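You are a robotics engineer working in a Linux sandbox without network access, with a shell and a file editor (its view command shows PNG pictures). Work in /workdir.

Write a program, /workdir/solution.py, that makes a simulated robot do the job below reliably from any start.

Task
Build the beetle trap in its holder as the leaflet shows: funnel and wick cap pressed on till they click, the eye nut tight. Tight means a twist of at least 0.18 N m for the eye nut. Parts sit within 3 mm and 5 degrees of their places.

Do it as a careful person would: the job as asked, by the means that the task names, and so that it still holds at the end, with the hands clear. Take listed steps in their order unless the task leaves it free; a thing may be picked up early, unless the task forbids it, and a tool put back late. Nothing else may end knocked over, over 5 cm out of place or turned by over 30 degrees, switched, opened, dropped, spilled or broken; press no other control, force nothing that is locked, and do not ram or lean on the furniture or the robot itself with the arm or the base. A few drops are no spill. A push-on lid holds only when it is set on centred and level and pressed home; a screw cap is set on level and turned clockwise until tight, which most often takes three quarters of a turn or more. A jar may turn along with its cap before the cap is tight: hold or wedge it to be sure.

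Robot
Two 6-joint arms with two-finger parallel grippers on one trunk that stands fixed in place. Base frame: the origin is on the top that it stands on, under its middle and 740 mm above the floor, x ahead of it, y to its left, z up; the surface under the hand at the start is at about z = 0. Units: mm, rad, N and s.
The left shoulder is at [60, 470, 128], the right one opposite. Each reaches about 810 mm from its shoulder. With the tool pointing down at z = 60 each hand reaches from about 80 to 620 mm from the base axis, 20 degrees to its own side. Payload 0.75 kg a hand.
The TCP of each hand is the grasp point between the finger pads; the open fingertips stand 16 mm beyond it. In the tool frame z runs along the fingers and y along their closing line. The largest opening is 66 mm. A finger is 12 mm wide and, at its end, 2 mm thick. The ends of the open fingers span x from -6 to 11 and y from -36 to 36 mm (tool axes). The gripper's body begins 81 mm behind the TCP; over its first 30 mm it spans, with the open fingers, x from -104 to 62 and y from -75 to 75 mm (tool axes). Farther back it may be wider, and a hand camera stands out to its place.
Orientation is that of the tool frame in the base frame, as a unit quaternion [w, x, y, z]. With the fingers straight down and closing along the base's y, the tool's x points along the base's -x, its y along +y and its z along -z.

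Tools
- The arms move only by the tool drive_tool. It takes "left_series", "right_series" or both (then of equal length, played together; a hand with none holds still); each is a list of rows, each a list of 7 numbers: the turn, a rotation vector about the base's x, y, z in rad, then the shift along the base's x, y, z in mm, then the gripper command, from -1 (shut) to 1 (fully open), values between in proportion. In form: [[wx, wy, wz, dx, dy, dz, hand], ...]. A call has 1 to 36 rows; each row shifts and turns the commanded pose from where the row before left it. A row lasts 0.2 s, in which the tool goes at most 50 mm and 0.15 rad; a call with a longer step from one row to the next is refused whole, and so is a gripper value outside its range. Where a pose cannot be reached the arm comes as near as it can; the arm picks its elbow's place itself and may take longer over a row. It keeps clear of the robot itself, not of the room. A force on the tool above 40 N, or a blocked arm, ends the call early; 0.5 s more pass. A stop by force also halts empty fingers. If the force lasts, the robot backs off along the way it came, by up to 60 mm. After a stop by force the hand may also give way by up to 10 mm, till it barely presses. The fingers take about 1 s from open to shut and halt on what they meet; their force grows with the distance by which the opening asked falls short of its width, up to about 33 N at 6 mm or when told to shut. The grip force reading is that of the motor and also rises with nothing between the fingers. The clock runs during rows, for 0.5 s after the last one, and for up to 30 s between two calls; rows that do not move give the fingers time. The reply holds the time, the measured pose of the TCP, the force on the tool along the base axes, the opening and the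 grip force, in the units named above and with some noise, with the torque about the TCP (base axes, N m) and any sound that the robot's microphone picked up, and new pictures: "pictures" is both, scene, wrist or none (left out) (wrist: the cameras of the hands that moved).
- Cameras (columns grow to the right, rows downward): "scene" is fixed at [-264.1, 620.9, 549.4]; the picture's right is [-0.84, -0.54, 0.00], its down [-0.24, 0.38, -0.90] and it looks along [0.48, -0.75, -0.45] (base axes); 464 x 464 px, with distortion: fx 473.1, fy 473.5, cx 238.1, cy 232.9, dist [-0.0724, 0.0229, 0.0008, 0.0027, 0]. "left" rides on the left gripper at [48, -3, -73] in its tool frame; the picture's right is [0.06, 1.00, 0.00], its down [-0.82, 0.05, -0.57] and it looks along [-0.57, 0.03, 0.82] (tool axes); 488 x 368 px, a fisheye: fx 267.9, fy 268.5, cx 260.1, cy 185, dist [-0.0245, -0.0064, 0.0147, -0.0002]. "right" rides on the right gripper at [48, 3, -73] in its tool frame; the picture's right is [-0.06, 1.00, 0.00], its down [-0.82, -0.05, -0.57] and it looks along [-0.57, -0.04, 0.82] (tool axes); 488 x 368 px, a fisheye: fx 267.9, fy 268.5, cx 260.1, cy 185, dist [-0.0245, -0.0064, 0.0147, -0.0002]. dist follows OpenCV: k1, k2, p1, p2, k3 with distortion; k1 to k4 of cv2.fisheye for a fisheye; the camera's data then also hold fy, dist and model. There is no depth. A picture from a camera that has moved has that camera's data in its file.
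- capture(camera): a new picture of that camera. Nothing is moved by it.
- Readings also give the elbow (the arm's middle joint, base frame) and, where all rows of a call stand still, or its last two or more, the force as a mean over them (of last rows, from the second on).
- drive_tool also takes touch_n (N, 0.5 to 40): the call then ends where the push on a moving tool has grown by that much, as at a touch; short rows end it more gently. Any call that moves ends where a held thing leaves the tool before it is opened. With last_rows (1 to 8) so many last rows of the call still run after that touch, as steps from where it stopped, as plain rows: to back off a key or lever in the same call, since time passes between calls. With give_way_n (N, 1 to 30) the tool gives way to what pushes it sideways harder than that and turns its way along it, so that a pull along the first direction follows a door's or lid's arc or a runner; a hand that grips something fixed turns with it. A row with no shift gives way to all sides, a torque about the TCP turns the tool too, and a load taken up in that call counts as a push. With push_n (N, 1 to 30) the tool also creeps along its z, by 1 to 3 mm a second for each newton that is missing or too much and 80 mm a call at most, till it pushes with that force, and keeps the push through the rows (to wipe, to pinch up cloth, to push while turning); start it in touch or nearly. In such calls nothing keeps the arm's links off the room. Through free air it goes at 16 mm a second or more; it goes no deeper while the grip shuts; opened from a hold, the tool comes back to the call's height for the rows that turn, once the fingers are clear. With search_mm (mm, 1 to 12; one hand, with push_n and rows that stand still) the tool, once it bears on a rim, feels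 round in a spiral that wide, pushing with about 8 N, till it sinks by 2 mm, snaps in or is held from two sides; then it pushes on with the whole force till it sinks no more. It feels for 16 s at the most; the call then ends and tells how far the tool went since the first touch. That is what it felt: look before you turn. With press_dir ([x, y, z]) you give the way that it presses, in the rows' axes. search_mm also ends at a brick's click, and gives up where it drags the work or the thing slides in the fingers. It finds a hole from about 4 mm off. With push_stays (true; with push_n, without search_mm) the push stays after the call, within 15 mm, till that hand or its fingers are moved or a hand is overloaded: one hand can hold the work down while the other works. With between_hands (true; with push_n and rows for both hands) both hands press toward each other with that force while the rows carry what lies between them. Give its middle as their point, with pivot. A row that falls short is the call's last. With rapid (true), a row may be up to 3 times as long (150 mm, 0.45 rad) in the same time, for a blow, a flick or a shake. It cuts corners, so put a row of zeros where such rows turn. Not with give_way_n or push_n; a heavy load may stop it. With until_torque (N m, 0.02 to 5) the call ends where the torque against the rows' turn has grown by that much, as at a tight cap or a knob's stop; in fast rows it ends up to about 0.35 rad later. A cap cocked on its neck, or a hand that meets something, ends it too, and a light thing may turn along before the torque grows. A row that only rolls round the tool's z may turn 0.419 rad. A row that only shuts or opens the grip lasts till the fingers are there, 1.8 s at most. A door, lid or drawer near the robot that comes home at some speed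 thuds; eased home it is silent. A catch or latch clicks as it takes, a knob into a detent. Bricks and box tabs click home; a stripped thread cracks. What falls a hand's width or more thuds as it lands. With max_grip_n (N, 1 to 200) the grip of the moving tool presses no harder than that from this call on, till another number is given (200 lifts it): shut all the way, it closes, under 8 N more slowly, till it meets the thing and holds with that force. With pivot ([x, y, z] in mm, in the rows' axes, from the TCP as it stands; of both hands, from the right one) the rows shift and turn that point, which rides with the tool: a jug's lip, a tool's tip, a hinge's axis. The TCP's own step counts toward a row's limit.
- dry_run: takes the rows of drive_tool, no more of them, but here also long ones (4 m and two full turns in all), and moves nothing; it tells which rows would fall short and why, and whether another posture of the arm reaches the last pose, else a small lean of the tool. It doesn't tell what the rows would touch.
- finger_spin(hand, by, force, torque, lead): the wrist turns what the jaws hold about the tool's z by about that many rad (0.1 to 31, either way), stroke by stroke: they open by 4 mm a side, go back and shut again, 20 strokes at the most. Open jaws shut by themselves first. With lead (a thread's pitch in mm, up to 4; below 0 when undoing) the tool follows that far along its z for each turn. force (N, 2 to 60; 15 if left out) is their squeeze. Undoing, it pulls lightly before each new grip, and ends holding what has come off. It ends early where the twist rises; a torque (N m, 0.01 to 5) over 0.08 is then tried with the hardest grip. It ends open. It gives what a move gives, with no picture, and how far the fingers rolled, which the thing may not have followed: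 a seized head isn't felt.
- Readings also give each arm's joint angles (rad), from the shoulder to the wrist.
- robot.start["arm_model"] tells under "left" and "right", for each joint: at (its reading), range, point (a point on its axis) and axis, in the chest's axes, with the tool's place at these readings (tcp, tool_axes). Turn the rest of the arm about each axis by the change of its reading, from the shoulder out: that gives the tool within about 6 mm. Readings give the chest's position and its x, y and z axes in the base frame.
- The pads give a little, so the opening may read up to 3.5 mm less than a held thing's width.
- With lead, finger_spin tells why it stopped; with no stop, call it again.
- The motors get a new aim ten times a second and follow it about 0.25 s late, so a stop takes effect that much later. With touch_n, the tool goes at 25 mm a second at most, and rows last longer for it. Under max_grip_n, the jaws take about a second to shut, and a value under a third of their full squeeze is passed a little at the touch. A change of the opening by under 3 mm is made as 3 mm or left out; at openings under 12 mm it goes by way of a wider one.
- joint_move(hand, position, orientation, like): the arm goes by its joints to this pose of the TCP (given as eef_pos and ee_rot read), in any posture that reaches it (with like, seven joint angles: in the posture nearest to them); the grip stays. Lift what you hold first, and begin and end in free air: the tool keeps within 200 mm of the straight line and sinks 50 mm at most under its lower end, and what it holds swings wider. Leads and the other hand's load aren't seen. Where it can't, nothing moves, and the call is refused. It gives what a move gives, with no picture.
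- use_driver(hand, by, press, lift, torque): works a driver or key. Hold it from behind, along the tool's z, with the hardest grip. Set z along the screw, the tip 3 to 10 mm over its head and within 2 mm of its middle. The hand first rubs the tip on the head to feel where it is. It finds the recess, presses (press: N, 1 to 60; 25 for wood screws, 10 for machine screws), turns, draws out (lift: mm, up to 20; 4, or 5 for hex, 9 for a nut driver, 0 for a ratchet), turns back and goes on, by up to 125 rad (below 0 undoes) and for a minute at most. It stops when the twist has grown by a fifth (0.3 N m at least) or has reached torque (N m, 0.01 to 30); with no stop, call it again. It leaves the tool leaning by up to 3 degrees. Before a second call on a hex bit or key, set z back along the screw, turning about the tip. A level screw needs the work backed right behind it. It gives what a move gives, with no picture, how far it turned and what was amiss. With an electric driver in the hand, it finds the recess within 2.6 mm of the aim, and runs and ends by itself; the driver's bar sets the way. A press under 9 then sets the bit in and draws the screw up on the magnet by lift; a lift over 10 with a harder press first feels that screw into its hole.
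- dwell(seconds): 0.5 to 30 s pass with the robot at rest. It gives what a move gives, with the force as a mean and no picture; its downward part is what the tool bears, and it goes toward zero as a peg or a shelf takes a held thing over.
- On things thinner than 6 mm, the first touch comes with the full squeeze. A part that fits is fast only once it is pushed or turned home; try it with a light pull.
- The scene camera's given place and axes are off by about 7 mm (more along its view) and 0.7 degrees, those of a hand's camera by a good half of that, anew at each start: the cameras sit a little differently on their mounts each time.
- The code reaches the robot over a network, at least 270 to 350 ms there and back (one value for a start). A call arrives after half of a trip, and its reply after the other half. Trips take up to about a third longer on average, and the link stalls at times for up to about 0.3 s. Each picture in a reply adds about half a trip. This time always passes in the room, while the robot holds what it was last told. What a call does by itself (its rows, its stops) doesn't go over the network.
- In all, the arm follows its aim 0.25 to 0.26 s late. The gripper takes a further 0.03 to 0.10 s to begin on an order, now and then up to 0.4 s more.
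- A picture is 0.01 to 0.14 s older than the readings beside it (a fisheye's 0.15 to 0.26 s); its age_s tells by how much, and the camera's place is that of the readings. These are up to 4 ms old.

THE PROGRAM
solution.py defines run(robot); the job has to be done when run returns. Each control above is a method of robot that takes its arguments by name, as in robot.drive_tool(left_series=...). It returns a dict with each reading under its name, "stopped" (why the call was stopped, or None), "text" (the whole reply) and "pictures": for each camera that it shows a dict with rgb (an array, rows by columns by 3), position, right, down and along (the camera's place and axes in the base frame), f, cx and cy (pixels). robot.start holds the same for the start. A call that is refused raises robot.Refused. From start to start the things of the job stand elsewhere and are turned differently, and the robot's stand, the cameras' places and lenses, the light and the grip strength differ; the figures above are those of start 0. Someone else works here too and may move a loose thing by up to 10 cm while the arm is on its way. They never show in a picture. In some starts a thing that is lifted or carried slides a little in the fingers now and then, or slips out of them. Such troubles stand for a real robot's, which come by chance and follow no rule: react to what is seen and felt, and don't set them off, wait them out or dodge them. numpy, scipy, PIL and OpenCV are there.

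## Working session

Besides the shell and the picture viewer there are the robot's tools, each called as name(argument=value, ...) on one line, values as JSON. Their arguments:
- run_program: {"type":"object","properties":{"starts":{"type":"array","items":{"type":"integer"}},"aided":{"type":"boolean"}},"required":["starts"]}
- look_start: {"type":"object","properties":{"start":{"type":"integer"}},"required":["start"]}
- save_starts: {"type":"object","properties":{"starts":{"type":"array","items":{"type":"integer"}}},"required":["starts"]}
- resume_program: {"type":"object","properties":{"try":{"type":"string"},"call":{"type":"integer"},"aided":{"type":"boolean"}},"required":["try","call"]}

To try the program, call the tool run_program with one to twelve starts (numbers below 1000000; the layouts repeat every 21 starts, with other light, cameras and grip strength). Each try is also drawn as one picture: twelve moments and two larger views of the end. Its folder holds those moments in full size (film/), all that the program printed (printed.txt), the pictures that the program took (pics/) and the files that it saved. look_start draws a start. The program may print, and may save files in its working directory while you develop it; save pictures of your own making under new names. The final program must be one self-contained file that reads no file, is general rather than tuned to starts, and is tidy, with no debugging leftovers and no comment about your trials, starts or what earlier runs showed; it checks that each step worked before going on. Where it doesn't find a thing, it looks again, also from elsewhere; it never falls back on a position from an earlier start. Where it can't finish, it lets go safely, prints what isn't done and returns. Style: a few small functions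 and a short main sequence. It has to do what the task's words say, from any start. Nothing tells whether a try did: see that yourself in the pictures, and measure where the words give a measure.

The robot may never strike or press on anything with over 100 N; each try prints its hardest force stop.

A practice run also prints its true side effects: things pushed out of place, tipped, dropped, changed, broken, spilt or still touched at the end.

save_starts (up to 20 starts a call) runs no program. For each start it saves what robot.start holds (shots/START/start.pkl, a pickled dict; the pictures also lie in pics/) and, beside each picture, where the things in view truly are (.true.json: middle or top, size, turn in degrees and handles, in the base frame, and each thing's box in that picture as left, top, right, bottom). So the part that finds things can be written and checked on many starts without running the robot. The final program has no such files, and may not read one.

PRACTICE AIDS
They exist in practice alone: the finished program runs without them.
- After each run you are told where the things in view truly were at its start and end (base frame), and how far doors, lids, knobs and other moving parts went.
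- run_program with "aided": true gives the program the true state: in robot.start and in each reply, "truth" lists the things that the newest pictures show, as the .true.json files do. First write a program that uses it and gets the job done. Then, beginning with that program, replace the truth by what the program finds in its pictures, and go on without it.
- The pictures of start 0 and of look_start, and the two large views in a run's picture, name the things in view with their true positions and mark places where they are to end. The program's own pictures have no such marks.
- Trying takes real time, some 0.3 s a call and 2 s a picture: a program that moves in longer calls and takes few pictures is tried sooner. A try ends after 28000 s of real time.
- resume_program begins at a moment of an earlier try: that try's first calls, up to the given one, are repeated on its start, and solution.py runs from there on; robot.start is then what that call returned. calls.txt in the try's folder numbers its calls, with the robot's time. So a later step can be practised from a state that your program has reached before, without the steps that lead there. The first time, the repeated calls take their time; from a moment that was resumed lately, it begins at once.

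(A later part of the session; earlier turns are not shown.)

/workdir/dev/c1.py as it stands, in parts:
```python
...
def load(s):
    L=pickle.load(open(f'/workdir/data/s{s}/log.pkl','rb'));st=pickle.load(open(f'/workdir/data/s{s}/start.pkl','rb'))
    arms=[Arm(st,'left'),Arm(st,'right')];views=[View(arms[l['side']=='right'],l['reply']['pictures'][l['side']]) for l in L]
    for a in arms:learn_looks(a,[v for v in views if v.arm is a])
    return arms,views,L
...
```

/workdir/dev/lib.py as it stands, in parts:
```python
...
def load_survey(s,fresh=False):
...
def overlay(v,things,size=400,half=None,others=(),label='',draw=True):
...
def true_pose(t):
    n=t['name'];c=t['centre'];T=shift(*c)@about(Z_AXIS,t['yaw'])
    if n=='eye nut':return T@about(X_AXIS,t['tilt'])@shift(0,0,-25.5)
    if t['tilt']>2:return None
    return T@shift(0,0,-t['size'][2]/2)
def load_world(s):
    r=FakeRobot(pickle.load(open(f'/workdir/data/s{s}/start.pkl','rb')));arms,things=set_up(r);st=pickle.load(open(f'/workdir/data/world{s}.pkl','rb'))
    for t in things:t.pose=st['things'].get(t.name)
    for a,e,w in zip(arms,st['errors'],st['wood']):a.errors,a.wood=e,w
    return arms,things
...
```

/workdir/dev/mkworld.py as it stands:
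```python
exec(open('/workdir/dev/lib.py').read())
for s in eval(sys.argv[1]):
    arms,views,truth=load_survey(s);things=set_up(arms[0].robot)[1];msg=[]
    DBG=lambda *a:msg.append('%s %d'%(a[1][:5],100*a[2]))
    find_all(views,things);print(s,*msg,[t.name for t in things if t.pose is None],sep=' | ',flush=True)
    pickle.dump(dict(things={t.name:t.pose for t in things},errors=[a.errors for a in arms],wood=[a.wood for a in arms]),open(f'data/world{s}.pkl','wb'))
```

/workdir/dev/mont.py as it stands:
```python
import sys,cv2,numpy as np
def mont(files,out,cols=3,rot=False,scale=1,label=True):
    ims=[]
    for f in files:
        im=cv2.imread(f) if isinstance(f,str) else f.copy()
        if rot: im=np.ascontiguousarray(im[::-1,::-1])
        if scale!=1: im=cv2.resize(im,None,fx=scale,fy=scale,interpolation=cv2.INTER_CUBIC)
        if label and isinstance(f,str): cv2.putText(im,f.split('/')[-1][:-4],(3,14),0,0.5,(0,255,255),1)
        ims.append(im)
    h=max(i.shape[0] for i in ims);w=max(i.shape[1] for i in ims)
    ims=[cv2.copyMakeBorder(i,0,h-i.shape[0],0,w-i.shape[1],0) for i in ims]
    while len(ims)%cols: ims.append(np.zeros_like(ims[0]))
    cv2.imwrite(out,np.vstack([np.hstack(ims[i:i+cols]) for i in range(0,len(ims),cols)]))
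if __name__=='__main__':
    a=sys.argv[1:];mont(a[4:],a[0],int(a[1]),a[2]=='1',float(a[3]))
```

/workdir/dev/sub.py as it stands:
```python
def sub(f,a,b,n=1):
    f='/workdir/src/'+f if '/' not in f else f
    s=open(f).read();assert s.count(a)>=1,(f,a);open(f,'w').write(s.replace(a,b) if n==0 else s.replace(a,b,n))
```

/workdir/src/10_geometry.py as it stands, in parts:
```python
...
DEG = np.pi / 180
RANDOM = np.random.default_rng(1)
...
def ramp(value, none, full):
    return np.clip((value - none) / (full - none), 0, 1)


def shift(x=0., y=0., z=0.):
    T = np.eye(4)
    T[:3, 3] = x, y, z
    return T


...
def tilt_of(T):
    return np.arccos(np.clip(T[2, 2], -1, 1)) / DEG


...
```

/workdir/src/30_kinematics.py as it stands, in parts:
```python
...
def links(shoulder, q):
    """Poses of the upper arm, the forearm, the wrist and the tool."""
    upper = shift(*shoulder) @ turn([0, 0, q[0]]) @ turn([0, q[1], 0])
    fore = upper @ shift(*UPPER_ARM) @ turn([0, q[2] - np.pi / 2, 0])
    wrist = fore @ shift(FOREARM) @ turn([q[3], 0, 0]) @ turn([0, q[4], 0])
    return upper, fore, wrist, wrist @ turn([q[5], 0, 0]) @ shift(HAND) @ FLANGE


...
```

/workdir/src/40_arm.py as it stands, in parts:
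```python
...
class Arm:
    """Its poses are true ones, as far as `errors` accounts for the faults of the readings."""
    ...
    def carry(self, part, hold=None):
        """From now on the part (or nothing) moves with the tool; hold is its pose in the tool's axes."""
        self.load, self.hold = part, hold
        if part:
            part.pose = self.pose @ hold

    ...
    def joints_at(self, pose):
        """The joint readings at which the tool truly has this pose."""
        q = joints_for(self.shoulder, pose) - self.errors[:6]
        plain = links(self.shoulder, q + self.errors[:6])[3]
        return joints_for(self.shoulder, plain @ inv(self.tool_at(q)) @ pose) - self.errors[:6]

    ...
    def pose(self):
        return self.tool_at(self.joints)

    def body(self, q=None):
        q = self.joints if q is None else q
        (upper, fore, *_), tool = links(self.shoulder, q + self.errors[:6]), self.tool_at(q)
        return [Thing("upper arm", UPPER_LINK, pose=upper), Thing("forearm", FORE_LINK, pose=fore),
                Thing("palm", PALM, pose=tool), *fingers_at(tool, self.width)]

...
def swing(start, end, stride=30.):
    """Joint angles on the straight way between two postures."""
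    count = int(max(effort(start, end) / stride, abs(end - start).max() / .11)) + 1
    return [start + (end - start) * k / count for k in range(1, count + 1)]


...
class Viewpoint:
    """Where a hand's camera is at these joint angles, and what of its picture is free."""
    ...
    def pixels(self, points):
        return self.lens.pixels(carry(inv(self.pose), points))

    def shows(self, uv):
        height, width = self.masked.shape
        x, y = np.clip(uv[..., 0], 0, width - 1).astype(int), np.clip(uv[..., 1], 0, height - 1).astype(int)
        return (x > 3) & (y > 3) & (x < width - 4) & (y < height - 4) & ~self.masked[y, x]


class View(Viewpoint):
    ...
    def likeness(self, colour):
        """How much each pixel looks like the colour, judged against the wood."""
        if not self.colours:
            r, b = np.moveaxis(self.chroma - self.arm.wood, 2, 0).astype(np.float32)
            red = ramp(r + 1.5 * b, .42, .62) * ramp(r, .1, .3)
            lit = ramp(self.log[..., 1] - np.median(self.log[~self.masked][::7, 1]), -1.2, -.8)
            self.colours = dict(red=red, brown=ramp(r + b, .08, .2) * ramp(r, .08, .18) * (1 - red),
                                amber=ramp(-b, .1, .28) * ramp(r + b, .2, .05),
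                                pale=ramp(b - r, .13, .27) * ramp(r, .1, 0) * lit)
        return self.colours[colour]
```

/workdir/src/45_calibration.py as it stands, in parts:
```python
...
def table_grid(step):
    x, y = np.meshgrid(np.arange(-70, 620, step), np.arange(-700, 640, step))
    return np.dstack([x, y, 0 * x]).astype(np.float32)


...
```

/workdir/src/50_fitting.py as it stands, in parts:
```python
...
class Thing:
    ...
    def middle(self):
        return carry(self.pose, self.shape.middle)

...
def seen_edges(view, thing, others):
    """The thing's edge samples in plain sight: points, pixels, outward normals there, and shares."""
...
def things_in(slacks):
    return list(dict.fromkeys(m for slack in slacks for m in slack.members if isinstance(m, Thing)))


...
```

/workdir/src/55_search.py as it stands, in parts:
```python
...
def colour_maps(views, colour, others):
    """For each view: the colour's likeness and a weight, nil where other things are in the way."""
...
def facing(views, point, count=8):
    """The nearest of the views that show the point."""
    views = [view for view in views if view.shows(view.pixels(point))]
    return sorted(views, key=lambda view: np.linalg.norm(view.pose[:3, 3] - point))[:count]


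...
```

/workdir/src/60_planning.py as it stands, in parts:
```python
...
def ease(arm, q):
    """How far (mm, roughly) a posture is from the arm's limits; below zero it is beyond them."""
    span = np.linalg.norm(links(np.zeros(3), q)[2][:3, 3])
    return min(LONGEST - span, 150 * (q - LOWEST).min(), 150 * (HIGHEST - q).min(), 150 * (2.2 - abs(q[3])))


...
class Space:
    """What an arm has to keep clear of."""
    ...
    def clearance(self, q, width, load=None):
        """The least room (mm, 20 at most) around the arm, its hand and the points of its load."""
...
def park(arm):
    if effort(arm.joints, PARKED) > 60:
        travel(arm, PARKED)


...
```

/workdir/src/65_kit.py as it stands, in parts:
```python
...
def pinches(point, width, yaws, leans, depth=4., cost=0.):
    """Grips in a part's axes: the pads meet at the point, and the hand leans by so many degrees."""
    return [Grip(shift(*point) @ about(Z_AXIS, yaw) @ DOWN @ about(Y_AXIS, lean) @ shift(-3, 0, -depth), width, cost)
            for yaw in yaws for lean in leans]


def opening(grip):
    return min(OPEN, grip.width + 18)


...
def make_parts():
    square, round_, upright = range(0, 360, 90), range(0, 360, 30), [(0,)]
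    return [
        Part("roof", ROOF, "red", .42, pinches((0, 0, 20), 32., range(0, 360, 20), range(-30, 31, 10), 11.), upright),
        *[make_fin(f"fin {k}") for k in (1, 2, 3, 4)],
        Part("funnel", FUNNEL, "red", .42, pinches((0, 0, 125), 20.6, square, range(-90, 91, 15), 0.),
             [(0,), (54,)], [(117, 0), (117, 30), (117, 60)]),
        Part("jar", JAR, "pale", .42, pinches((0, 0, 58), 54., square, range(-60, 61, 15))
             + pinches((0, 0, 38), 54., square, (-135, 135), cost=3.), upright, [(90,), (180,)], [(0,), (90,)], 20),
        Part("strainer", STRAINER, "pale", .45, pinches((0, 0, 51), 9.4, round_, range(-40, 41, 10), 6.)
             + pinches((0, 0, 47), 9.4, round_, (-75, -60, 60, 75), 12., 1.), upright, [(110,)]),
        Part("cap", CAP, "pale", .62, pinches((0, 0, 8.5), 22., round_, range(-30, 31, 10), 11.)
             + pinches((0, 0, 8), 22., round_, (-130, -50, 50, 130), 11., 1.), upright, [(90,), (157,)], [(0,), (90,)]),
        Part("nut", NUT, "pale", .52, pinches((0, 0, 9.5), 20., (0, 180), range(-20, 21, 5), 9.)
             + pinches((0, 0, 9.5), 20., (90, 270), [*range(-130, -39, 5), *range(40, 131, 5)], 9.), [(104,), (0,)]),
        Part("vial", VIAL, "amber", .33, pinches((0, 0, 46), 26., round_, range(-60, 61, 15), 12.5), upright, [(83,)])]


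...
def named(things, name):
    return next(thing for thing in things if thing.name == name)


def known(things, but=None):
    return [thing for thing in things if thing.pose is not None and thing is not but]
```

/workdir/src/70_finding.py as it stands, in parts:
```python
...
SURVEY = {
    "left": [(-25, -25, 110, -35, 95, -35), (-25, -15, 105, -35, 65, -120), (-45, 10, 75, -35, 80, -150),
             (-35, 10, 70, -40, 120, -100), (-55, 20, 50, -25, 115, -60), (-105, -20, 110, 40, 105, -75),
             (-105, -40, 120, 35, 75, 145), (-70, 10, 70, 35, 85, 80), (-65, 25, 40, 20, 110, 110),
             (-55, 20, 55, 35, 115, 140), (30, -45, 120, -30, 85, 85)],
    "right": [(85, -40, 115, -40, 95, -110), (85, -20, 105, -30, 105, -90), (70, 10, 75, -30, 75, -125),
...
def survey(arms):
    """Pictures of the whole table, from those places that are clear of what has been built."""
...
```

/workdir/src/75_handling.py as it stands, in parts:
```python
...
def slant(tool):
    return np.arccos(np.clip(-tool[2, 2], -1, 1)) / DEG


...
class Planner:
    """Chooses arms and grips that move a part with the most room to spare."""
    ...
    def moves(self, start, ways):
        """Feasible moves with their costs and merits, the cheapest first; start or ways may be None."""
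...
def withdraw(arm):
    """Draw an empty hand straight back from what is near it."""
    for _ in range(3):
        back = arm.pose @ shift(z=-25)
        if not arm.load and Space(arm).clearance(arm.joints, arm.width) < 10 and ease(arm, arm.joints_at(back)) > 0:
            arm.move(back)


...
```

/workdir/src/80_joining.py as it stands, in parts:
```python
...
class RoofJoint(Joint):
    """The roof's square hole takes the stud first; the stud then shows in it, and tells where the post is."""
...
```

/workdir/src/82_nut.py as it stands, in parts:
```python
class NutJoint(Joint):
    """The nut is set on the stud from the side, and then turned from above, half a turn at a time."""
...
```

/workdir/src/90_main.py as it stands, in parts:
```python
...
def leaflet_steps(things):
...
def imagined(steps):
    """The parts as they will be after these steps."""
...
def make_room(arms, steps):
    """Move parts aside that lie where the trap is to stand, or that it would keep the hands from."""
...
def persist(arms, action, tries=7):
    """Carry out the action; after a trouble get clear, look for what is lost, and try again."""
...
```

```bash
cd /workdir && export OMP_NUM_THREADS=1 OPENBLAS_NUM_THREADS=1; cat > dev/f2.py <<'EOF'
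exec(open('/workdir/dev/lib.py').read())
s=15
arms,views,truth=load_survey(s);_,things=load_world(s)
for a in arms:print(a.errors*np.r_[[57.3]*6,[1]*3,[57.3]*3,[1]*3,[57.3]*2,[1]*3],a.wood)
for t in truth:print(t['name'],t['centre'],t['yaw'],t['tilt'])
for t in known(things):print(t.name,t.middle)
ims=[]
nut=named(things,'nut');nut.pose=true_pose([t for t in truth if t['name']=='eye nut'][0])
for n in ('roof','nut'):
    t=named(things,n)
    for v in facing(views,t.middle,5):ims.append(overlay(v,[t],300,label=v.arm.side))
for v in views[:25:5]:ims.append(cv2.resize(v.rgb[...,::-1],(300,300)))
cv2.imwrite('m.png',np.vstack([np.hstack(ims[i:i+5]) for i in range(0,15,5)]))
EOF
python dev/f2.py
```

```text
[ 0.02  0.11  0.44 -0.52 -2.33 -0.6  -7.91  2.33  9.58  0.03  0.11 -0.02 -0.37 -0.35  0.38  0.   -0.16 -0.34 -0.41 -0.47] [ 0.19 -0.34]
[-0.76  0.23  0.45  1.7  -1.06  0.81 -7.82  2.47 -1.3   0.35  0.26  0.    0.37  0.35  0.12  0.13 -0.4  -0.26 -0.46 -0.41] [ 0.21 -0.34]
catch jar [76.0, -230.0, 38.0] 14.0 0
drain strainer [125.0, -136.0, 29.0] -12.0 0
trap fin [308.0, 211.0, 70.0] 31.0 0
trap fin [331.0, 172.0, 70.0] 31.0 0
trap fin [354.0, 133.0, 70.0] 31.0 0
trap fin [377.0, 94.0, 70.0] 31.0 0
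trap roof [486.0, -571.0, 12.0] -100.0 0
lure vial [159.0, 52.0, 30.0] -122.0 0
trap funnel [309.0, -358.0, 77.0] 167.0 54
eye nut [239.0, -221.0, 8.0] -128.0 104
wick cap [354.0, -579.0, 10.0] 126.0 0
fin rack [322.0, 140.0, 22.0] -59.0 0
trap leaflet [618.0, -40.0, 133.0] -93.0 0
mast foot [ 0.  0. 60.]
mast [-67.49  -0.   392.31]
left foot [ 60. 470.  85.]
right foot [  60. -470.   85.]
roof [ 486.86 -570.94   11.53]
fin 1 [380.19  93.72  68.77]
fin 2 [357.31 132.47  68.83]
fin 3 [334.43 171.22  68.89]
fin 4 [311.55 209.96  68.95]
funnel [ 311.01 -357.15   76.41]
jar [  78.59 -228.53   37.1 ]
strainer [ 127.05 -134.81   28.7 ]
cap [ 355.03 -577.54    9.57]
vial [162.45  52.81  29.83]
holder [ 292.69 -139.8    16.69]
rack [325.28 139.76  20.8 ]
```

View /workdir/m.png

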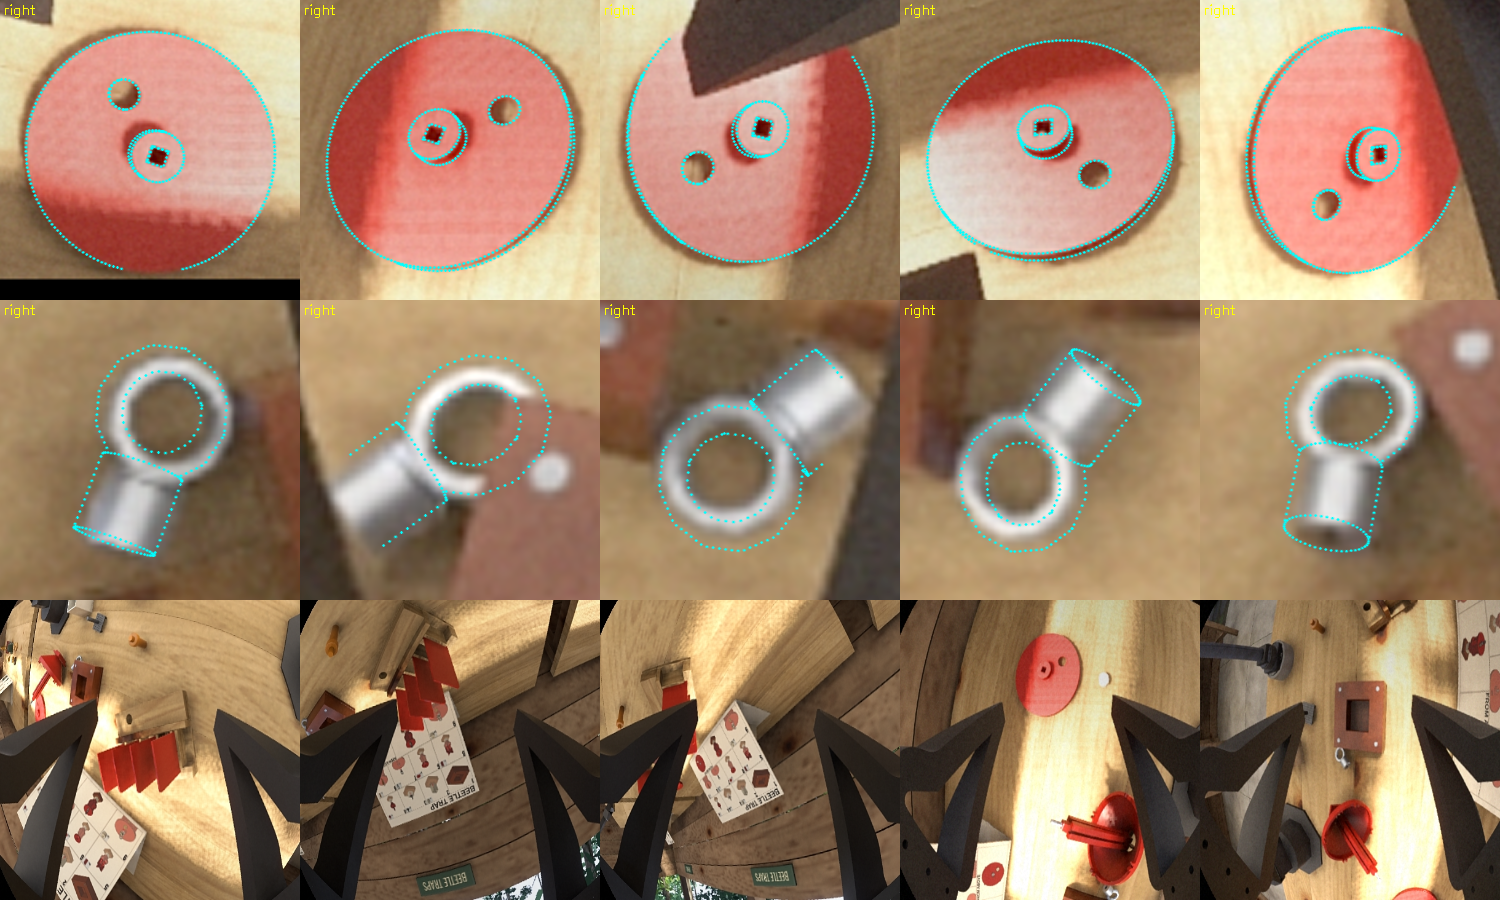

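```bash
cd /workdir && export OMP_NUM_THREADS=1 OPENBLAS_NUM_THREADS=1; cat > dev/f3.py <<'EOF'
exec(open('/workdir/dev/lib.py').read())
s=int(sys.argv[1]);ks=eval(sys.argv[2])
arms,views,truth=load_survey(s)
rows=[np.hstack([views[k].rgb[...,::-1] for k in ks]),np.hstack([np.uint8(255*np.dstack([views[k].likeness(c)*~views[k].masked for c in('pale','amber','red')])) for k in ks])]
cv2.imwrite('m.png',np.vstack(rows))
EOF
python dev/f3.py 15 "(9,15,20)"
```

```text
(no output)
```

View /workdir/m.png

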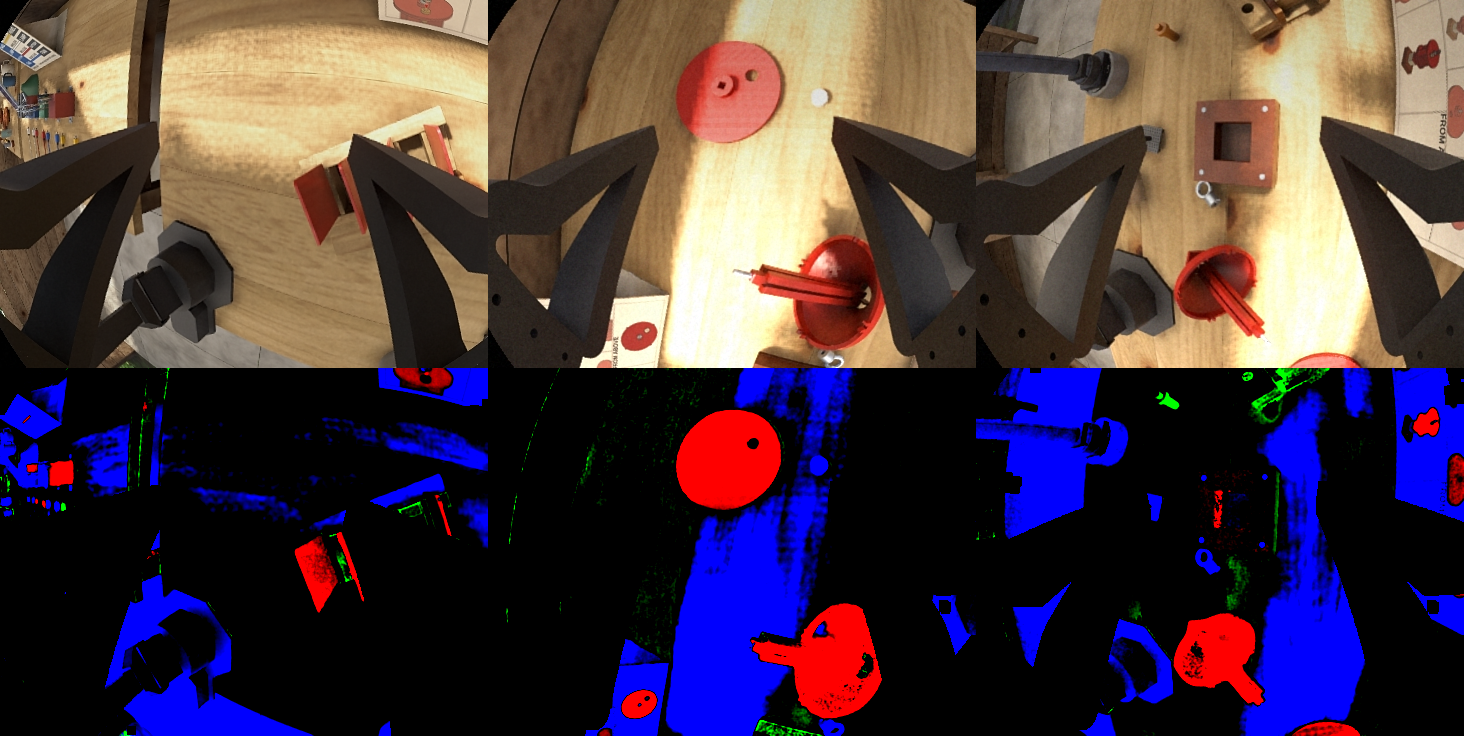

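```bash
cd /workdir && export OMP_NUM_THREADS=1 OPENBLAS_NUM_THREADS=1; cat > dev/f4.py <<'EOF'
exec(open('/workdir/dev/lib.py').read())
for s in (15,16,5,2):
    arms,views,truth=load_survey(s);_,things=load_world(s)
    P=[];Q=[]
    grid=table_grid(4.);grid=grid[(grid[...,0]>60)&(grid[...,0]<520)&(abs(grid[...,1]+130)<480)]
    for v in views[11:]:
        free=colour_maps([v],'pale',known(things))[0][1][...,1];free=cv2.erode(free,np.ones((15,15),np.uint8))
        uv=v.pixels(grid);ok=v.shows(uv);uv=uv[ok].astype(int);uv=uv[free[uv[:,1],uv[:,0]]>0]
        P.append(np.c_[np.exp(v.log[uv[:,1],uv[:,0]])-8,(v.chroma-v.arm.wood)[uv[:,1],uv[:,0]]])
        for n in ('cap','jar','strainer'):
            t=named(things,n);uv=seen_edges(v,t,known(things))[1]
            if len(uv)>20:
                u=v.pixels(carry(t.pose,t.shape.core));u=u[v.shows(u)].astype(int);Q.append(np.c_[np.exp(v.log[u[:,1],u[:,0]])-8,(v.chroma-v.arm.wood)[u[:,1],u[:,0]]])
    P=np.vstack(P);Q=np.vstack(Q);print(s,arms[1].wood)
    for a,b in itertools.pairwise((60,100,140,180,200,215,230,240,248,256)):
        f=lambda P:(lambda k:'n=%6d rgb %s r %.2f b %.2f (%.2f..%.2f)'%(len(k),np.median(k[:,:3],0).round(),*np.median(k[:,3:],0),*np.percentile(k[:,4],(5,95))) if len(k)>5 else '')(P[(P[:,1]>=a)&(P[:,1]<b)])
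        print('  G',a,f(P),' | pale',f(Q))
EOF
python dev/f4.py
```

```text
15 [ 0.21 -0.34]
  G 60 n=  1978 rgb [122.  92.  58.] r 0.05 b -0.07 (-0.17..0.01)  | pale n=   299 rgb [89. 81. 71.] r -0.13 b 0.24 (0.06..0.31)
  G 100 n= 26805 rgb [156. 124.  82.] r 0.01 b -0.05 (-0.09..-0.01)  | pale n=   259 rgb [134. 116. 100.] r -0.07 b 0.16 (0.05..0.30)
  G 140 n= 23443 rgb [192. 155. 104.] r 0.00 b -0.03 (-0.07..0.01)  | pale n=   118 rgb [180. 159. 136.] r -0.09 b 0.20 (0.07..0.26)
  G 180 n=  9379 rgb [212. 191. 138.] r -0.10 b 0.03 (-0.05..0.16)  | pale n=    92 rgb [200. 189. 168.] r -0.15 b 0.25 (0.13..0.31)
  G 200 n= 11065 rgb [217. 209. 162.] r -0.17 b 0.10 (-0.02..0.22)  | pale n=   121 rgb [213. 208. 192.] r -0.18 b 0.27 (0.15..0.33)
  G 215 n= 10697 rgb [226. 221. 177.] r -0.19 b 0.13 (-0.00..0.23)  | pale n=   143 rgb [229. 224. 212.] r -0.19 b 0.29 (0.19..0.33)
  G 230 n=  2406 rgb [245. 234. 180.] r -0.17 b 0.08 (-0.01..0.21)  | pale n=    39 rgb [241. 236. 222.] r -0.19 b 0.27 (0.19..0.33)
  G 240 n=  1859 rgb [253. 244. 186.] r -0.18 b 0.08 (0.00..0.18)  | pale n=    19 rgb [245. 244. 237.] r -0.20 b 0.31 (0.19..0.33)
  G 248 n= 11860 rgb [254. 254. 216.] r -0.21 b 0.19 (0.05..0.32)  | pale n=    33 rgb [255. 254. 250.] r -0.21 b 0.33 (0.23..0.34)
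16 [ 0.19 -0.33]
  G 60 n=   198 rgb [135.  91.  59.] r 0.25 b -0.06 (-0.14..0.11)  | pale n=   143 rgb [95. 85. 75.] r -0.10 b 0.23 (0.04..0.30)
  G 100 n=  3500 rgb [170. 132.  88.] r 0.04 b -0.05 (-0.11..0.01)  | pale n=   207 rgb [138. 121. 101.] r -0.04 b 0.16 (0.05..0.30)
  G 140 n= 36621 rgb [203. 165. 113.] r 0.01 b -0.02 (-0.06..0.02)  | pale n=   294 rgb [177. 159. 140.] r -0.08 b 0.19 (0.08..0.30)
  G 180 n= 19014 rgb [232. 189. 131.] r 0.00 b -0.02 (-0.05..0.03)  | pale n=   144 rgb [206. 191. 170.] r -0.11 b 0.23 (0.09..0.29)
  G 200 n= 10391 rgb [252. 207. 144.] r -0.01 b -0.02 (-0.05..0.01)  | pale n=   122 rgb [224. 208. 190.] r -0.13 b 0.25 (0.07..0.29)
  G 215 n= 10471 rgb [254. 223. 155.] r -0.07 b -0.01 (-0.04..0.01)  | pale n=    87 rgb [237. 221. 203.] r -0.13 b 0.25 (0.08..0.29)
  G 230 n=  6130 rgb [255. 235. 166.] r -0.12 b 0.00 (-0.03..0.02)  | pale n=    54 rgb [248. 234. 211.] r -0.14 b 0.24 (0.10..0.29)
  G 240 n=  3745 rgb [255. 244. 174.] r -0.15 b 0.01 (-0.02..0.04)  | pale n=    44 rgb [253. 245. 220.] r -0.17 b 0.23 (0.18..0.32)
  G 248 n=  4900 rgb [255. 253. 185.] r -0.19 b 0.04 (-0.01..0.12)  | pale n=   240 rgb [255. 254. 248.] r -0.19 b 0.31 (0.23..0.33)
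5 [ 0.17 -0.32]
  G 60 n=  1857 rgb [117.  91.  60.] r 0.05 b -0.05 (-0.12..-0.00)  | pale n=   240 rgb [89. 86. 74.] r -0.14 b 0.24 (0.06..0.33)
  G 100 n= 41629 rgb [155. 128.  87.] r 0.02 b -0.04 (-0.07..-0.01)  | pale n=   380 rgb [128. 117. 105.] r -0.09 b 0.20 (0.07..0.32)
  G 140 n= 44088 rgb [183. 155. 110.] r -0.01 b -0.00 (-0.05..0.04)  | pale n=   237 rgb [167. 154. 138.] r -0.10 b 0.22 (0.10..0.26)
  G 180 n=  1751 rgb [214. 184. 136.] r -0.02 b 0.03 (0.00..0.05)  | pale n=    95 rgb [201. 191. 175.] r -0.13 b 0.23 (0.17..0.27)
  G 200 n=     7 rgb [232. 201. 153.] r -0.03 b 0.05 (0.05..0.06)  | pale n=    91 rgb [214. 208. 193.] r -0.14 b 0.25 (0.21..0.28)
  G 215   | pale n=    93 rgb [226. 221. 209.] r -0.15 b 0.26 (0.22..0.29)
  G 230   | pale n=    40 rgb [238. 234. 224.] r -0.15 b 0.27 (0.25..0.29)
  G 240   | pale 
  G 248   | pale 
2 [ 0.22 -0.38]
  G 60 n=   972 rgb [122.  91.  58.] r 0.05 b -0.04 (-0.11..0.15)  | pale n=   213 rgb [96. 80. 66.] r -0.05 b 0.20 (0.03..0.31)
  G 100 n=  8067 rgb [165. 128.  81.] r 0.03 b -0.04 (-0.07..-0.01)  | pale n=   121 rgb [139. 119.  91.] r -0.05 b 0.15 (0.05..0.25)
  G 140 n= 41730 rgb [197. 158. 105.] r -0.00 b -0.01 (-0.05..0.03)  | pale n=   155 rgb [182. 159. 130.] r -0.10 b 0.20 (0.11..0.27)
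  G 180 n= 11482 rgb [237. 191. 126.] r -0.01 b -0.01 (-0.04..0.02)  | pale n=    70 rgb [208. 190. 160.] r -0.12 b 0.22 (0.16..0.28)
  G 200 n=  7906 rgb [250. 206. 139.] r -0.03 b 0.00 (-0.03..0.03)  | pale n=    61 rgb [228. 210. 179.] r -0.13 b 0.24 (0.19..0.28)
  G 215 n=  3388 rgb [254. 220. 152.] r -0.08 b 0.02 (-0.00..0.23)  | pale n=    77 rgb [239. 224. 198.] r -0.15 b 0.26 (0.22..0.29)
  G 230 n=   811 rgb [255. 234. 165.] r -0.13 b 0.05 (0.02..0.07)  | pale n=    38 rgb [250. 235. 208.] r -0.16 b 0.26 (0.24..0.28)
  G 240 n=   305 rgb [255. 244. 177.] r -0.17 b 0.07 (0.05..0.09)  | pale n=     6 rgb [254. 242. 216.] r -0.17 b 0.28 (0.26..0.29)
  G 248 n=    68 rgb [255. 250. 184.] r -0.20 b 0.09 (0.07..0.11)  | pale 
```

```bash
cd /workdir && python - <<'EOF'
exec(open('/workdir/dev/sub.py').read())
sub('40_arm.py','''            self.colours = dict(red=red,''','''            glare = ramp(-r, .1, .16) * ramp(b, .25, .17)
            self.colours = dict(red=red,''')
sub('40_arm.py','ramp(r, .1, 0) * lit)','ramp(r, .1, 0) * lit * (1 - glare))')
EOF
export OMP_NUM_THREADS=1 OPENBLAS_NUM_THREADS=1; (python dev/mkworld.py "range(0,11)" > o1.txt 2>&1 &  python dev/mkworld.py "range(11,21)" > o2.txt 2>&1; wait); cat o1.txt o2.txt | sed 's/roof.*leafl/leafl/'
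```

```text
0 | leafl 67 | jar 60 | strai 54 | cap 74 | nut 68 | vial 66 | []
1 | leafl 59 | jar 57 | strai 53 | cap 66 | nut 63 | vial 54 | []
2 | leafl 66 | jar 54 | strai 50 | cap 70 | nut 71 | vial 48 | []
3 | leafl 73 | jar 61 | strai 55 | cap 72 | nut 71 | vial 62 | []
4 | leafl 68 | jar 60 | strai 56 | cap 74 | nut 70 | vial 65 | []
5 | leafl 71 | jar 56 | strai 58 | cap 72 | nut 65 | vial 43 | []
6 | leafl 67 | jar 60 | strai 59 | cap 70 | nut 64 | vial 69 | []
7 | leafl 65 | jar 66 | strai 54 | cap 70 | nut 69 | vial 61 | []
8 | leafl 65 | jar 63 | strai 53 | cap 70 | nut 68 | vial 56 | []
9 | leafl 63 | jar 57 | strai 59 | cap 75 | nut 67 | vial 50 | []
10 | leafl 72 | jar 67 | strai 56 | cap 51 | cap 18 | cap 15 | nut 66 | vial 10 | vial 54 | ['cap']
11 | leafl 74 | jar 62 | strai 55 | cap 70 | nut 68 | vial 57 | []
12 | leafl 59 | jar 61 | strai 55 | cap 69 | nut 66 | vial 54 | []
13 | leafl 62 | jar 57 | strai 53 | cap 71 | nut 70 | vial 63 | []
14 | leafl 68 | jar 68 | strai 54 | cap 73 | nut 69 | vial 64 | []
15 | leafl 66 | jar 55 | strai 54 | cap 68 | nut 66 | vial 55 | []
16 | leafl 59 | jar 51 | strai 58 | cap 66 | nut 66 | vial 47 | []
17 | leafl 72 | jar 54 | strai 54 | cap 68 | nut 65 | vial 69 | []
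18 | leafl 75 | jar 55 | strai 53 | cap 72 | nut 67 | vial 67 | []
19 | leafl 67 | jar 55 | strai 55 | cap 69 | nut 58 | vial 42 | []
20 | leafl 65 | jar 54 | strai 55 | cap 73 | nut 67 | vial 40 | []
```

```bash
cd /workdir && python - <<'EOF'
exec(open('/workdir/dev/sub.py').read())
sub('65_kit.py','"pale", .62,','"pale", .58,');sub('65_kit.py','"pale", .45,','"pale", .43,');sub('65_kit.py','"amber", .33,','"amber", .3,')
EOF
cat > dev/dry.py <<'EOF'
"""kinematic rehearsal of the whole plan, without pictures"""
exec(open('/workdir/dev/lib.py').read())
calls=[0];msg=[]
def play(s,path,rest=1,moving=True,afresh=False,**o):
    calls[0]+=1
    for q in path:
        if ease(s,q)<-8 and not any('LIMIT' in m for m in msg[-1:]):msg.append('LIMIT(%s %d)'%(s.side,ease(s,q)))
    if len(path):s.goal=s.aim=path[-1];s.read=links(s.shoulder,path[-1])[3]
    s.width=(s.fingers+1)*33 if s.fingers>-1 else s.held_width-1
    s.reply=dict(s.reply,stopped='torque' if 'until_torque' in o and RANDOM.uniform()<.6 else None);s.clicked=True
    if s.load:s.load.pose=s.pose@s.hold
    return True
Arm.play=play
def look(s):calls[0]+=1;return Viewpoint(s,s.joints,s.width,s.other.body())
Arm.look=look
fit=refine=lambda slacks,*a,**k:{t:.7 for t in things_in(slacks)}
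_grasp=grasp
def grasp(arm,part,grip):arm.held_width=grip.width;_grasp(arm,part,grip)
_observe=observe
def observe(arm,target,slacks,others,count,*a,**k):
    v=_observe(arm,target,slacks,others,count,*a,**k)
    if len(v)<count:msg.append('views%d/%d'%(len(v),count))
    return v
RoofJoint.find_stud=lambda s:None
_fe=NutJoint.find_eye
def fe(s):s.part.pose=s.part.pose@shift(z=-3);_fe(s)
NutJoint.find_eye=fe
def DBG(*a):
    if a[0]=='moves':msg.append(a[1][:3]+a[1][4:5]*(a[1][:3]=='fin')+':'+'>'.join(x[0][0].upper()+str(x[1]) for x in a[2:]))
    if a[0]=='over table':msg.append('table(%s %s)'%(a[1][:3],a[2][0].upper()))
    if a[0]=='TROUBLE':msg.append('!!'+str(a[1]))
import builtins
def print(*a,**k):pass
def rehearse(s,prepare=None):
    global find_again
    arms,things=load_world(s);steps=leaflet_steps(things);msg.clear();calls[0]=0;t=time.time()
    truth=load_survey(s)[2] if any(x.pose is None for x in things) else None
    def find_again(arms,part,h):msg.append('survey(%d)'%len(survey(arms)));part.pose=true_pose([x for x in truth if x['name']=='wick cap'][0])
    for a in arms:a.play([np.array(SURVEY[a.side][-1])*DEG])
    try:
        if prepare:steps=prepare(arms,things,steps)
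        else:persist(arms,lambda:make_room(arms,steps),3)
        for step in steps:persist(arms,functools.partial(carry_out,arms,step),3)
        for a in arms:withdraw(a);park(a)
    except Trouble:msg.append('FAILED')
    builtins.print(s,*msg,'calls',calls[0],'cpu %d'%(time.time()-t),flush=True)
if __name__=='__main__' and sys.argv[0].endswith('dry.py'):
    for s in eval(sys.argv[1]):rehearse(s)
EOF
export OMP_NUM_THREADS=1 OPENBLAS_NUM_THREADS=1; (timeout 570 python dev/dry.py "range(0,21,2)" > o1.txt 2>&1 &  timeout 570 python dev/dry.py "range(1,21,2)" > o2.txt 2>&1; wait); cat o1.txt o2.txt
```

```text
0 !!no hand can bring the strainer to its place !!no hand can bring the strainer to its place !!no hand can bring the strainer to its place FAILED calls 2 cpu 32
2 jar:R0 !!the jar does not sit as it should jar:R0 !!the jar does not sit as it should jar:R0 !!the jar does not sit as it should FAILED calls 110 cpu 50
4 !!no hand can bring the strainer to its place !!no hand can bring the strainer to its place !!no hand can bring the strainer to its place FAILED calls 2 cpu 36
6 !!no hand can bring the strainer to its place !!no hand can bring the strainer to its place !!no hand can bring the strainer to its place FAILED calls 2 cpu 32
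8 jar:R0 !!the jar does not sit as it should jar:R0 !!the jar does not sit as it should jar:R0 !!the jar does not sit as it should FAILED calls 110 cpu 37
10 !!no hand can bring the strainer to its place !!no hand can bring the strainer to its place !!no hand can bring the strainer to its place FAILED calls 2 cpu 41
12 !!no hand can bring the strainer to its place !!no hand can bring the strainer to its place !!no hand can bring the strainer to its place FAILED calls 2 cpu 30
14 jar:R0 !!the jar does not sit as it should jar:R0 !!the jar does not sit as it should jar:R0 !!the jar does not sit as it should FAILED calls 110 cpu 65
16 !!no hand can bring the strainer to its place !!no hand can bring the strainer to its place !!no hand can bring the strainer to its place FAILED calls 2 cpu 35
18 !!no hand can bring the strainer to its place !!no hand can bring the strainer to its place !!no hand can bring the strainer to its place FAILED calls 2 cpu 35
20 !!no hand can bring the strainer to its place !!no hand can bring the strainer to its place !!no hand can bring the strainer to its place FAILED calls 2 cpu 37
1 !!no hand can bring the strainer to its place !!no hand can bring the strainer to its place !!no hand can bring the strainer to its place FAILED calls 2 cpu 32
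3 jar:L15 !!the jar does not sit as it should jar:R0 views0/2 views0/1 views2/3 !!the jar does not sit as it should jar:R0 views0/2 views0/3 !!the jar does not sit as it should FAILED calls 92 cpu 35
5 !!no hand can bring the strainer to its place !!no hand can bring the strainer to its place !!no hand can bring the strainer to its place FAILED calls 2 cpu 36
7 !!no hand can bring the strainer to its place !!no hand can bring the strainer to its place !!no hand can bring the strainer to its place FAILED calls 2 cpu 48
9 !!no hand can bring the strainer to its place !!no hand can bring the strainer to its place !!no hand can bring the strainer to its place FAILED calls 2 cpu 36
11 !!no hand can bring the strainer to its place !!no hand can bring the strainer to its place !!no hand can bring the strainer to its place FAILED calls 2 cpu 37
13 !!no hand can bring the strainer to its place !!no hand can bring the strainer to its place !!no hand can bring the strainer to its place FAILED calls 2 cpu 45
15 !!no hand can bring the strainer to its place !!no hand can bring the strainer to its place !!no hand can bring the strainer to its place FAILED calls 2 cpu 32
17 jar:R0 !!the jar does not sit as it should jar:R0 !!the jar does not sit as it should jar:R0 !!the jar does not sit as it should FAILED calls 110 cpu 43
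19 !!no hand can bring the strainer to its place !!no hand can bring the strainer to its place !!no hand can bring the strainer to its place FAILED calls 2 cpu 42
```

```bash
cd /workdir && python - <<'EOF'
exec(open('/workdir/dev/sub.py').read())
sub('65_kit.py','grip.width + 18','grip.width + 13')
sub('65_kit.py','pinches((0, 0, 51), 9.4, round_, range(-40, 41, 10), 6.)','pinches((0, 0, 53), 9.4, round_, range(-40, 41, 10), 10.)')
sub('/workdir/dev/dry.py','Arm.play=play\n','Arm.play=play\nArm.push=lambda s,pose,*a:s.play([s.joints_at(pose)])\n')
EOF
export OMP_NUM_THREADS=1 OPENBLAS_NUM_THREADS=1; (python dev/dry.py "range(0,21,2)" > o1.txt 2>&1 &  python dev/dry.py "range(1,21,2)" > o2.txt 2>&1; wait); cat o1.txt o2.txt
```

```text
Still running in the background as job /tmp/bash_jobs.1000/3877c2806308 (pid 6297).
```

```bash
cd /workdir && cat o1.txt o2.txt
```

```text
0 jar:L0 str:L10 fun:R30 fin1:L92>R49>L54>R25 fin2:L15 fin3:L25 fin4:L67>R5 roo:R20 nut:R80 LIMIT(right -8) via:L45 cap:R10 calls 403 cpu 146
2 jar:R0 table(str L) str:R0 fun:R0 views1/2 fin1:R5 fin2:R25 fin3:L50>R5 fin4:L33>R5 roo:R0 nut:R50 LIMIT(right -10) via:R0 !!the right arm finds no free way via:R0 cap:R0 calls 393 cpu 190
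4 jar:R0 str:R0 fun:R15 fin1:R15 fin2:L25 fin3:L32>R5 fin4:L34>R5 roo:R10 nut:R65 LIMIT(right -8) table(via L) via:R0 cap:R0 calls 396 cpu 226
6 jar:R0 str:R0 fun:R30 fin1:R85>L83>R5 fin2:L25 fin3:L53>R5 fin4:L57>R5 roo:R0 nut:R50 via:R0 cap:R0 calls 416 cpu 185
8 jar:R0 table(str L) str:R10 fun:R15 fin1:R25 fin2:L25 fin3:L46>R5 fin4:L42>R5 roo:R0 nut:R65 via:R0 cap:R0 calls 396 cpu 160
10 table(via R) jar:L15 views1/2 str:R0 fun:R30 fin1:L92>R48>L60>R25 fin2:L15 fin3:L25 fin4:L58>R5 roo:R20 nut:R50 LIMIT(right -12) via:R15 survey(15) cap:R10 calls 460 cpu 143
12 table(nut R) jar:R0 str:R0 fun:R15 fin1:L47>R5 fin2:L25 fin3:L20>R5 fin4:L70>R5 roo:R0 nut:R50 table(via L) via:R30 !!the right arm finds no free way via:R30 !!the right arm finds no free way via:R30 cap:R10 calls 422 cpu 251
1 jar:R30 str:R0 fun:R15 fin1:L38>R5 fin2:L15 fin3:L49>R5 fin4:L68>R5 roo:R10 nut:R65 LIMIT(right -9) via:R0 cap:R0 calls 391 cpu 158
3 jar:L15 str:L10 fun:R15 fin1:L101>R46>L47>R25 fin2:L15 fin3:L35 fin4:L38>R15 roo:R20 table(nut R) nut:R65 LIMIT(right -10) via:L45 cap:R10 calls 419 cpu 162
5 jar:R0 str:R0 fun:R30 !!the left arm finds no free way fun:R30 !!the left arm finds no free way fun:R30 !!the left arm finds no free way FAILED calls 60 cpu 60
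7 !!no hand can bring the nut to its place !!no hand can bring the nut to its place !!no hand can bring the nut to its place FAILED calls 2 cpu 144
9 jar:R1 views1/2 str:R1 fun:R30 fin1:L51>R5 fin2:L30>R5 fin3:L24>R5 fin4:L35>R55 roo:R1 nut:R49 LIMIT(right -8) via:R44 cap:R20 calls 413 cpu 189
11 jar:R0 str:R0 fun:R0 fin1:L53>R5 fin2:L25 fin3:L42>R5 fin4:L40>R5 roo:R0 nut:R50 LIMIT(right -10) table(via L) via:R45 cap:R0 calls 419 cpu 232
13 jar:R0 str:R0 views1/2 fun:R15 !!the left arm finds no free way fun:R15 !!the left arm finds no free way fun:R15 !!the left arm finds no free way FAILED calls 58 cpu 98
15 table(nut R) jar:R0 str:R0 fun:R15 fin1:L58>R5 fin2:L25 fin3:L50>R5 fin4:L30>R5 roo:R10 nut:L70 !!the hand missed the nut nut:R5 via:R0 !!the right arm finds no free way via:R0 cap:R0 calls 445 cpu 216
```

```bash
cd /workdir && kill -- -$(cat /tmp/bash_jobs.1000/3877c2806308/pid); cat o1.txt o2.txt | grep -E "^(14|16|17|18|19|20) "; export OMP_NUM_THREADS=1 OPENBLAS_NUM_THREADS=1; cat > dev/d2.py <<'EOF'
exec(open('/workdir/dev/dry.py').read())
import builtins;print=builtins.print
if sys.argv[1]=='a':
    _fw=find_way
    def find_way(arm,end):
        try:return _fw(arm,end)
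        except NoWay:
            sp=Space(arm);print(arm.side,arm.joints/DEG,end/DEG,arm.pose[:3,3],arm.other.pose[:3,3],arm.other.joints/DEG,sp.clearance(arm.joints,66),sp.clearance(end,66),[round(sp.clearance(q,66)) for q in swing(arm.joints,end,40)]);raise
    def prep(arms,things,steps):return steps[:3]
    rehearse(5,prep);rehearse(13,prep)
else:
    arms,things=load_world(7);steps=leaflet_steps(things)
    for t in known(things):print(t.name,t.middle.round(),round(tilt_of(t.pose)))
    nut=named(things,'nut');print(nut.pose)
    for k in range(9):
        with imagined(steps[:k]):P=Planner(arms,nut);print(k,[(m.arm.side,round(slant(nut.pose@m.grip.pose))) for c,me,m in P.moves(nut.pose,None)])
EOF
(python dev/d2.py a > o1.txt 2>&1 &  python dev/d2.py b > o2.txt 2>&1; wait); cat o1.txt o2.txt
```

```text
left [-90.11  44.7   49.27  46.32  78.76 -82.34] [-86.88  39.8   75.54  78.14  54.29  76.77] [ 196.46 -116.6   139.1 ] [ 290.63 -139.64  137.61] [ 55.02  10.45  93.43   1.29  75.98 -35.44] 20.0 16.593790190832593 [20, 20, 20, 20, 20, 20, 16, 11, 4, 1, 4, 6, 5, 3, 3, 4, 5, 4, 8, 11, 14, 18, 20, 18, 16, 17]
5 jar:R0 str:R0 fun:R30 calls 90 cpu 19
left [-86.49  25.39  86.71  56.28  47.12 -32.43] [-86.02  38.92  74.56  67.9   51.6   46.58] [215.79 -75.24 135.06] [ 284.58 -134.69  138.16] [ 56.54  10.63  93.52  -1.07  74.44 -36.37] 20.0 16.6952366853783 [20, 20, 20, 17, 16, 15, 12, 8, 7, 2, 9, 14, 17]
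left [-86.49  25.39  86.71  56.28  47.12 -32.43] [-87.86  42.95  70.53  71.84  58.52  76.32] [215.79 -75.24 135.06] [ 284.58 -134.69  138.16] [ 56.54  10.63  93.52  -1.07  74.44 -36.37] 20.0 18.281072245298944 [20, 20, 20, 18, 16, 13, 12, 11, 13, 11, 11, 13, 14, 17, 18, 18, 18, 18]
13 jar:R0 views1/2 str:R0 fun:R15 calls 89 cpu 22
mast foot [ 0.  0. 60.] 0
mast [-67.  -0. 392.] 0
left foot [ 60. 470.  85.] 0
right foot [  60. -470.   85.] 0
roof [ 354. -455.   11.] 0
fin 1 [153.  76.  69.] 0
fin 2 [162. 120.  69.] 0
fin 3 [172. 164.  69.] 0
fin 4 [181. 208.  69.] 0
funnel [ 224. -207.   76.] 54
jar [404. 215.  37.] 0
strainer [ 349. -199.   29.] 0
cap [ 181. -101.    9.] 0
nut [365. -71.   8.] 104
vial [286. 105.  30.] 0
holder [286. -39.  17.] 0
rack [144. 147.  21.] 0
leaflet [ 596. -159.  132.] 1
[[ -0.99   0.04   0.16 360.82]
 [  0.17   0.24   0.96 -94.53]
 [  0.     0.97  -0.24  14.03]
 [  0.     0.     0.     1.  ]]
0 []
1 []
2 []
3 []
4 []
5 []
6 []
7 []
8 []
```

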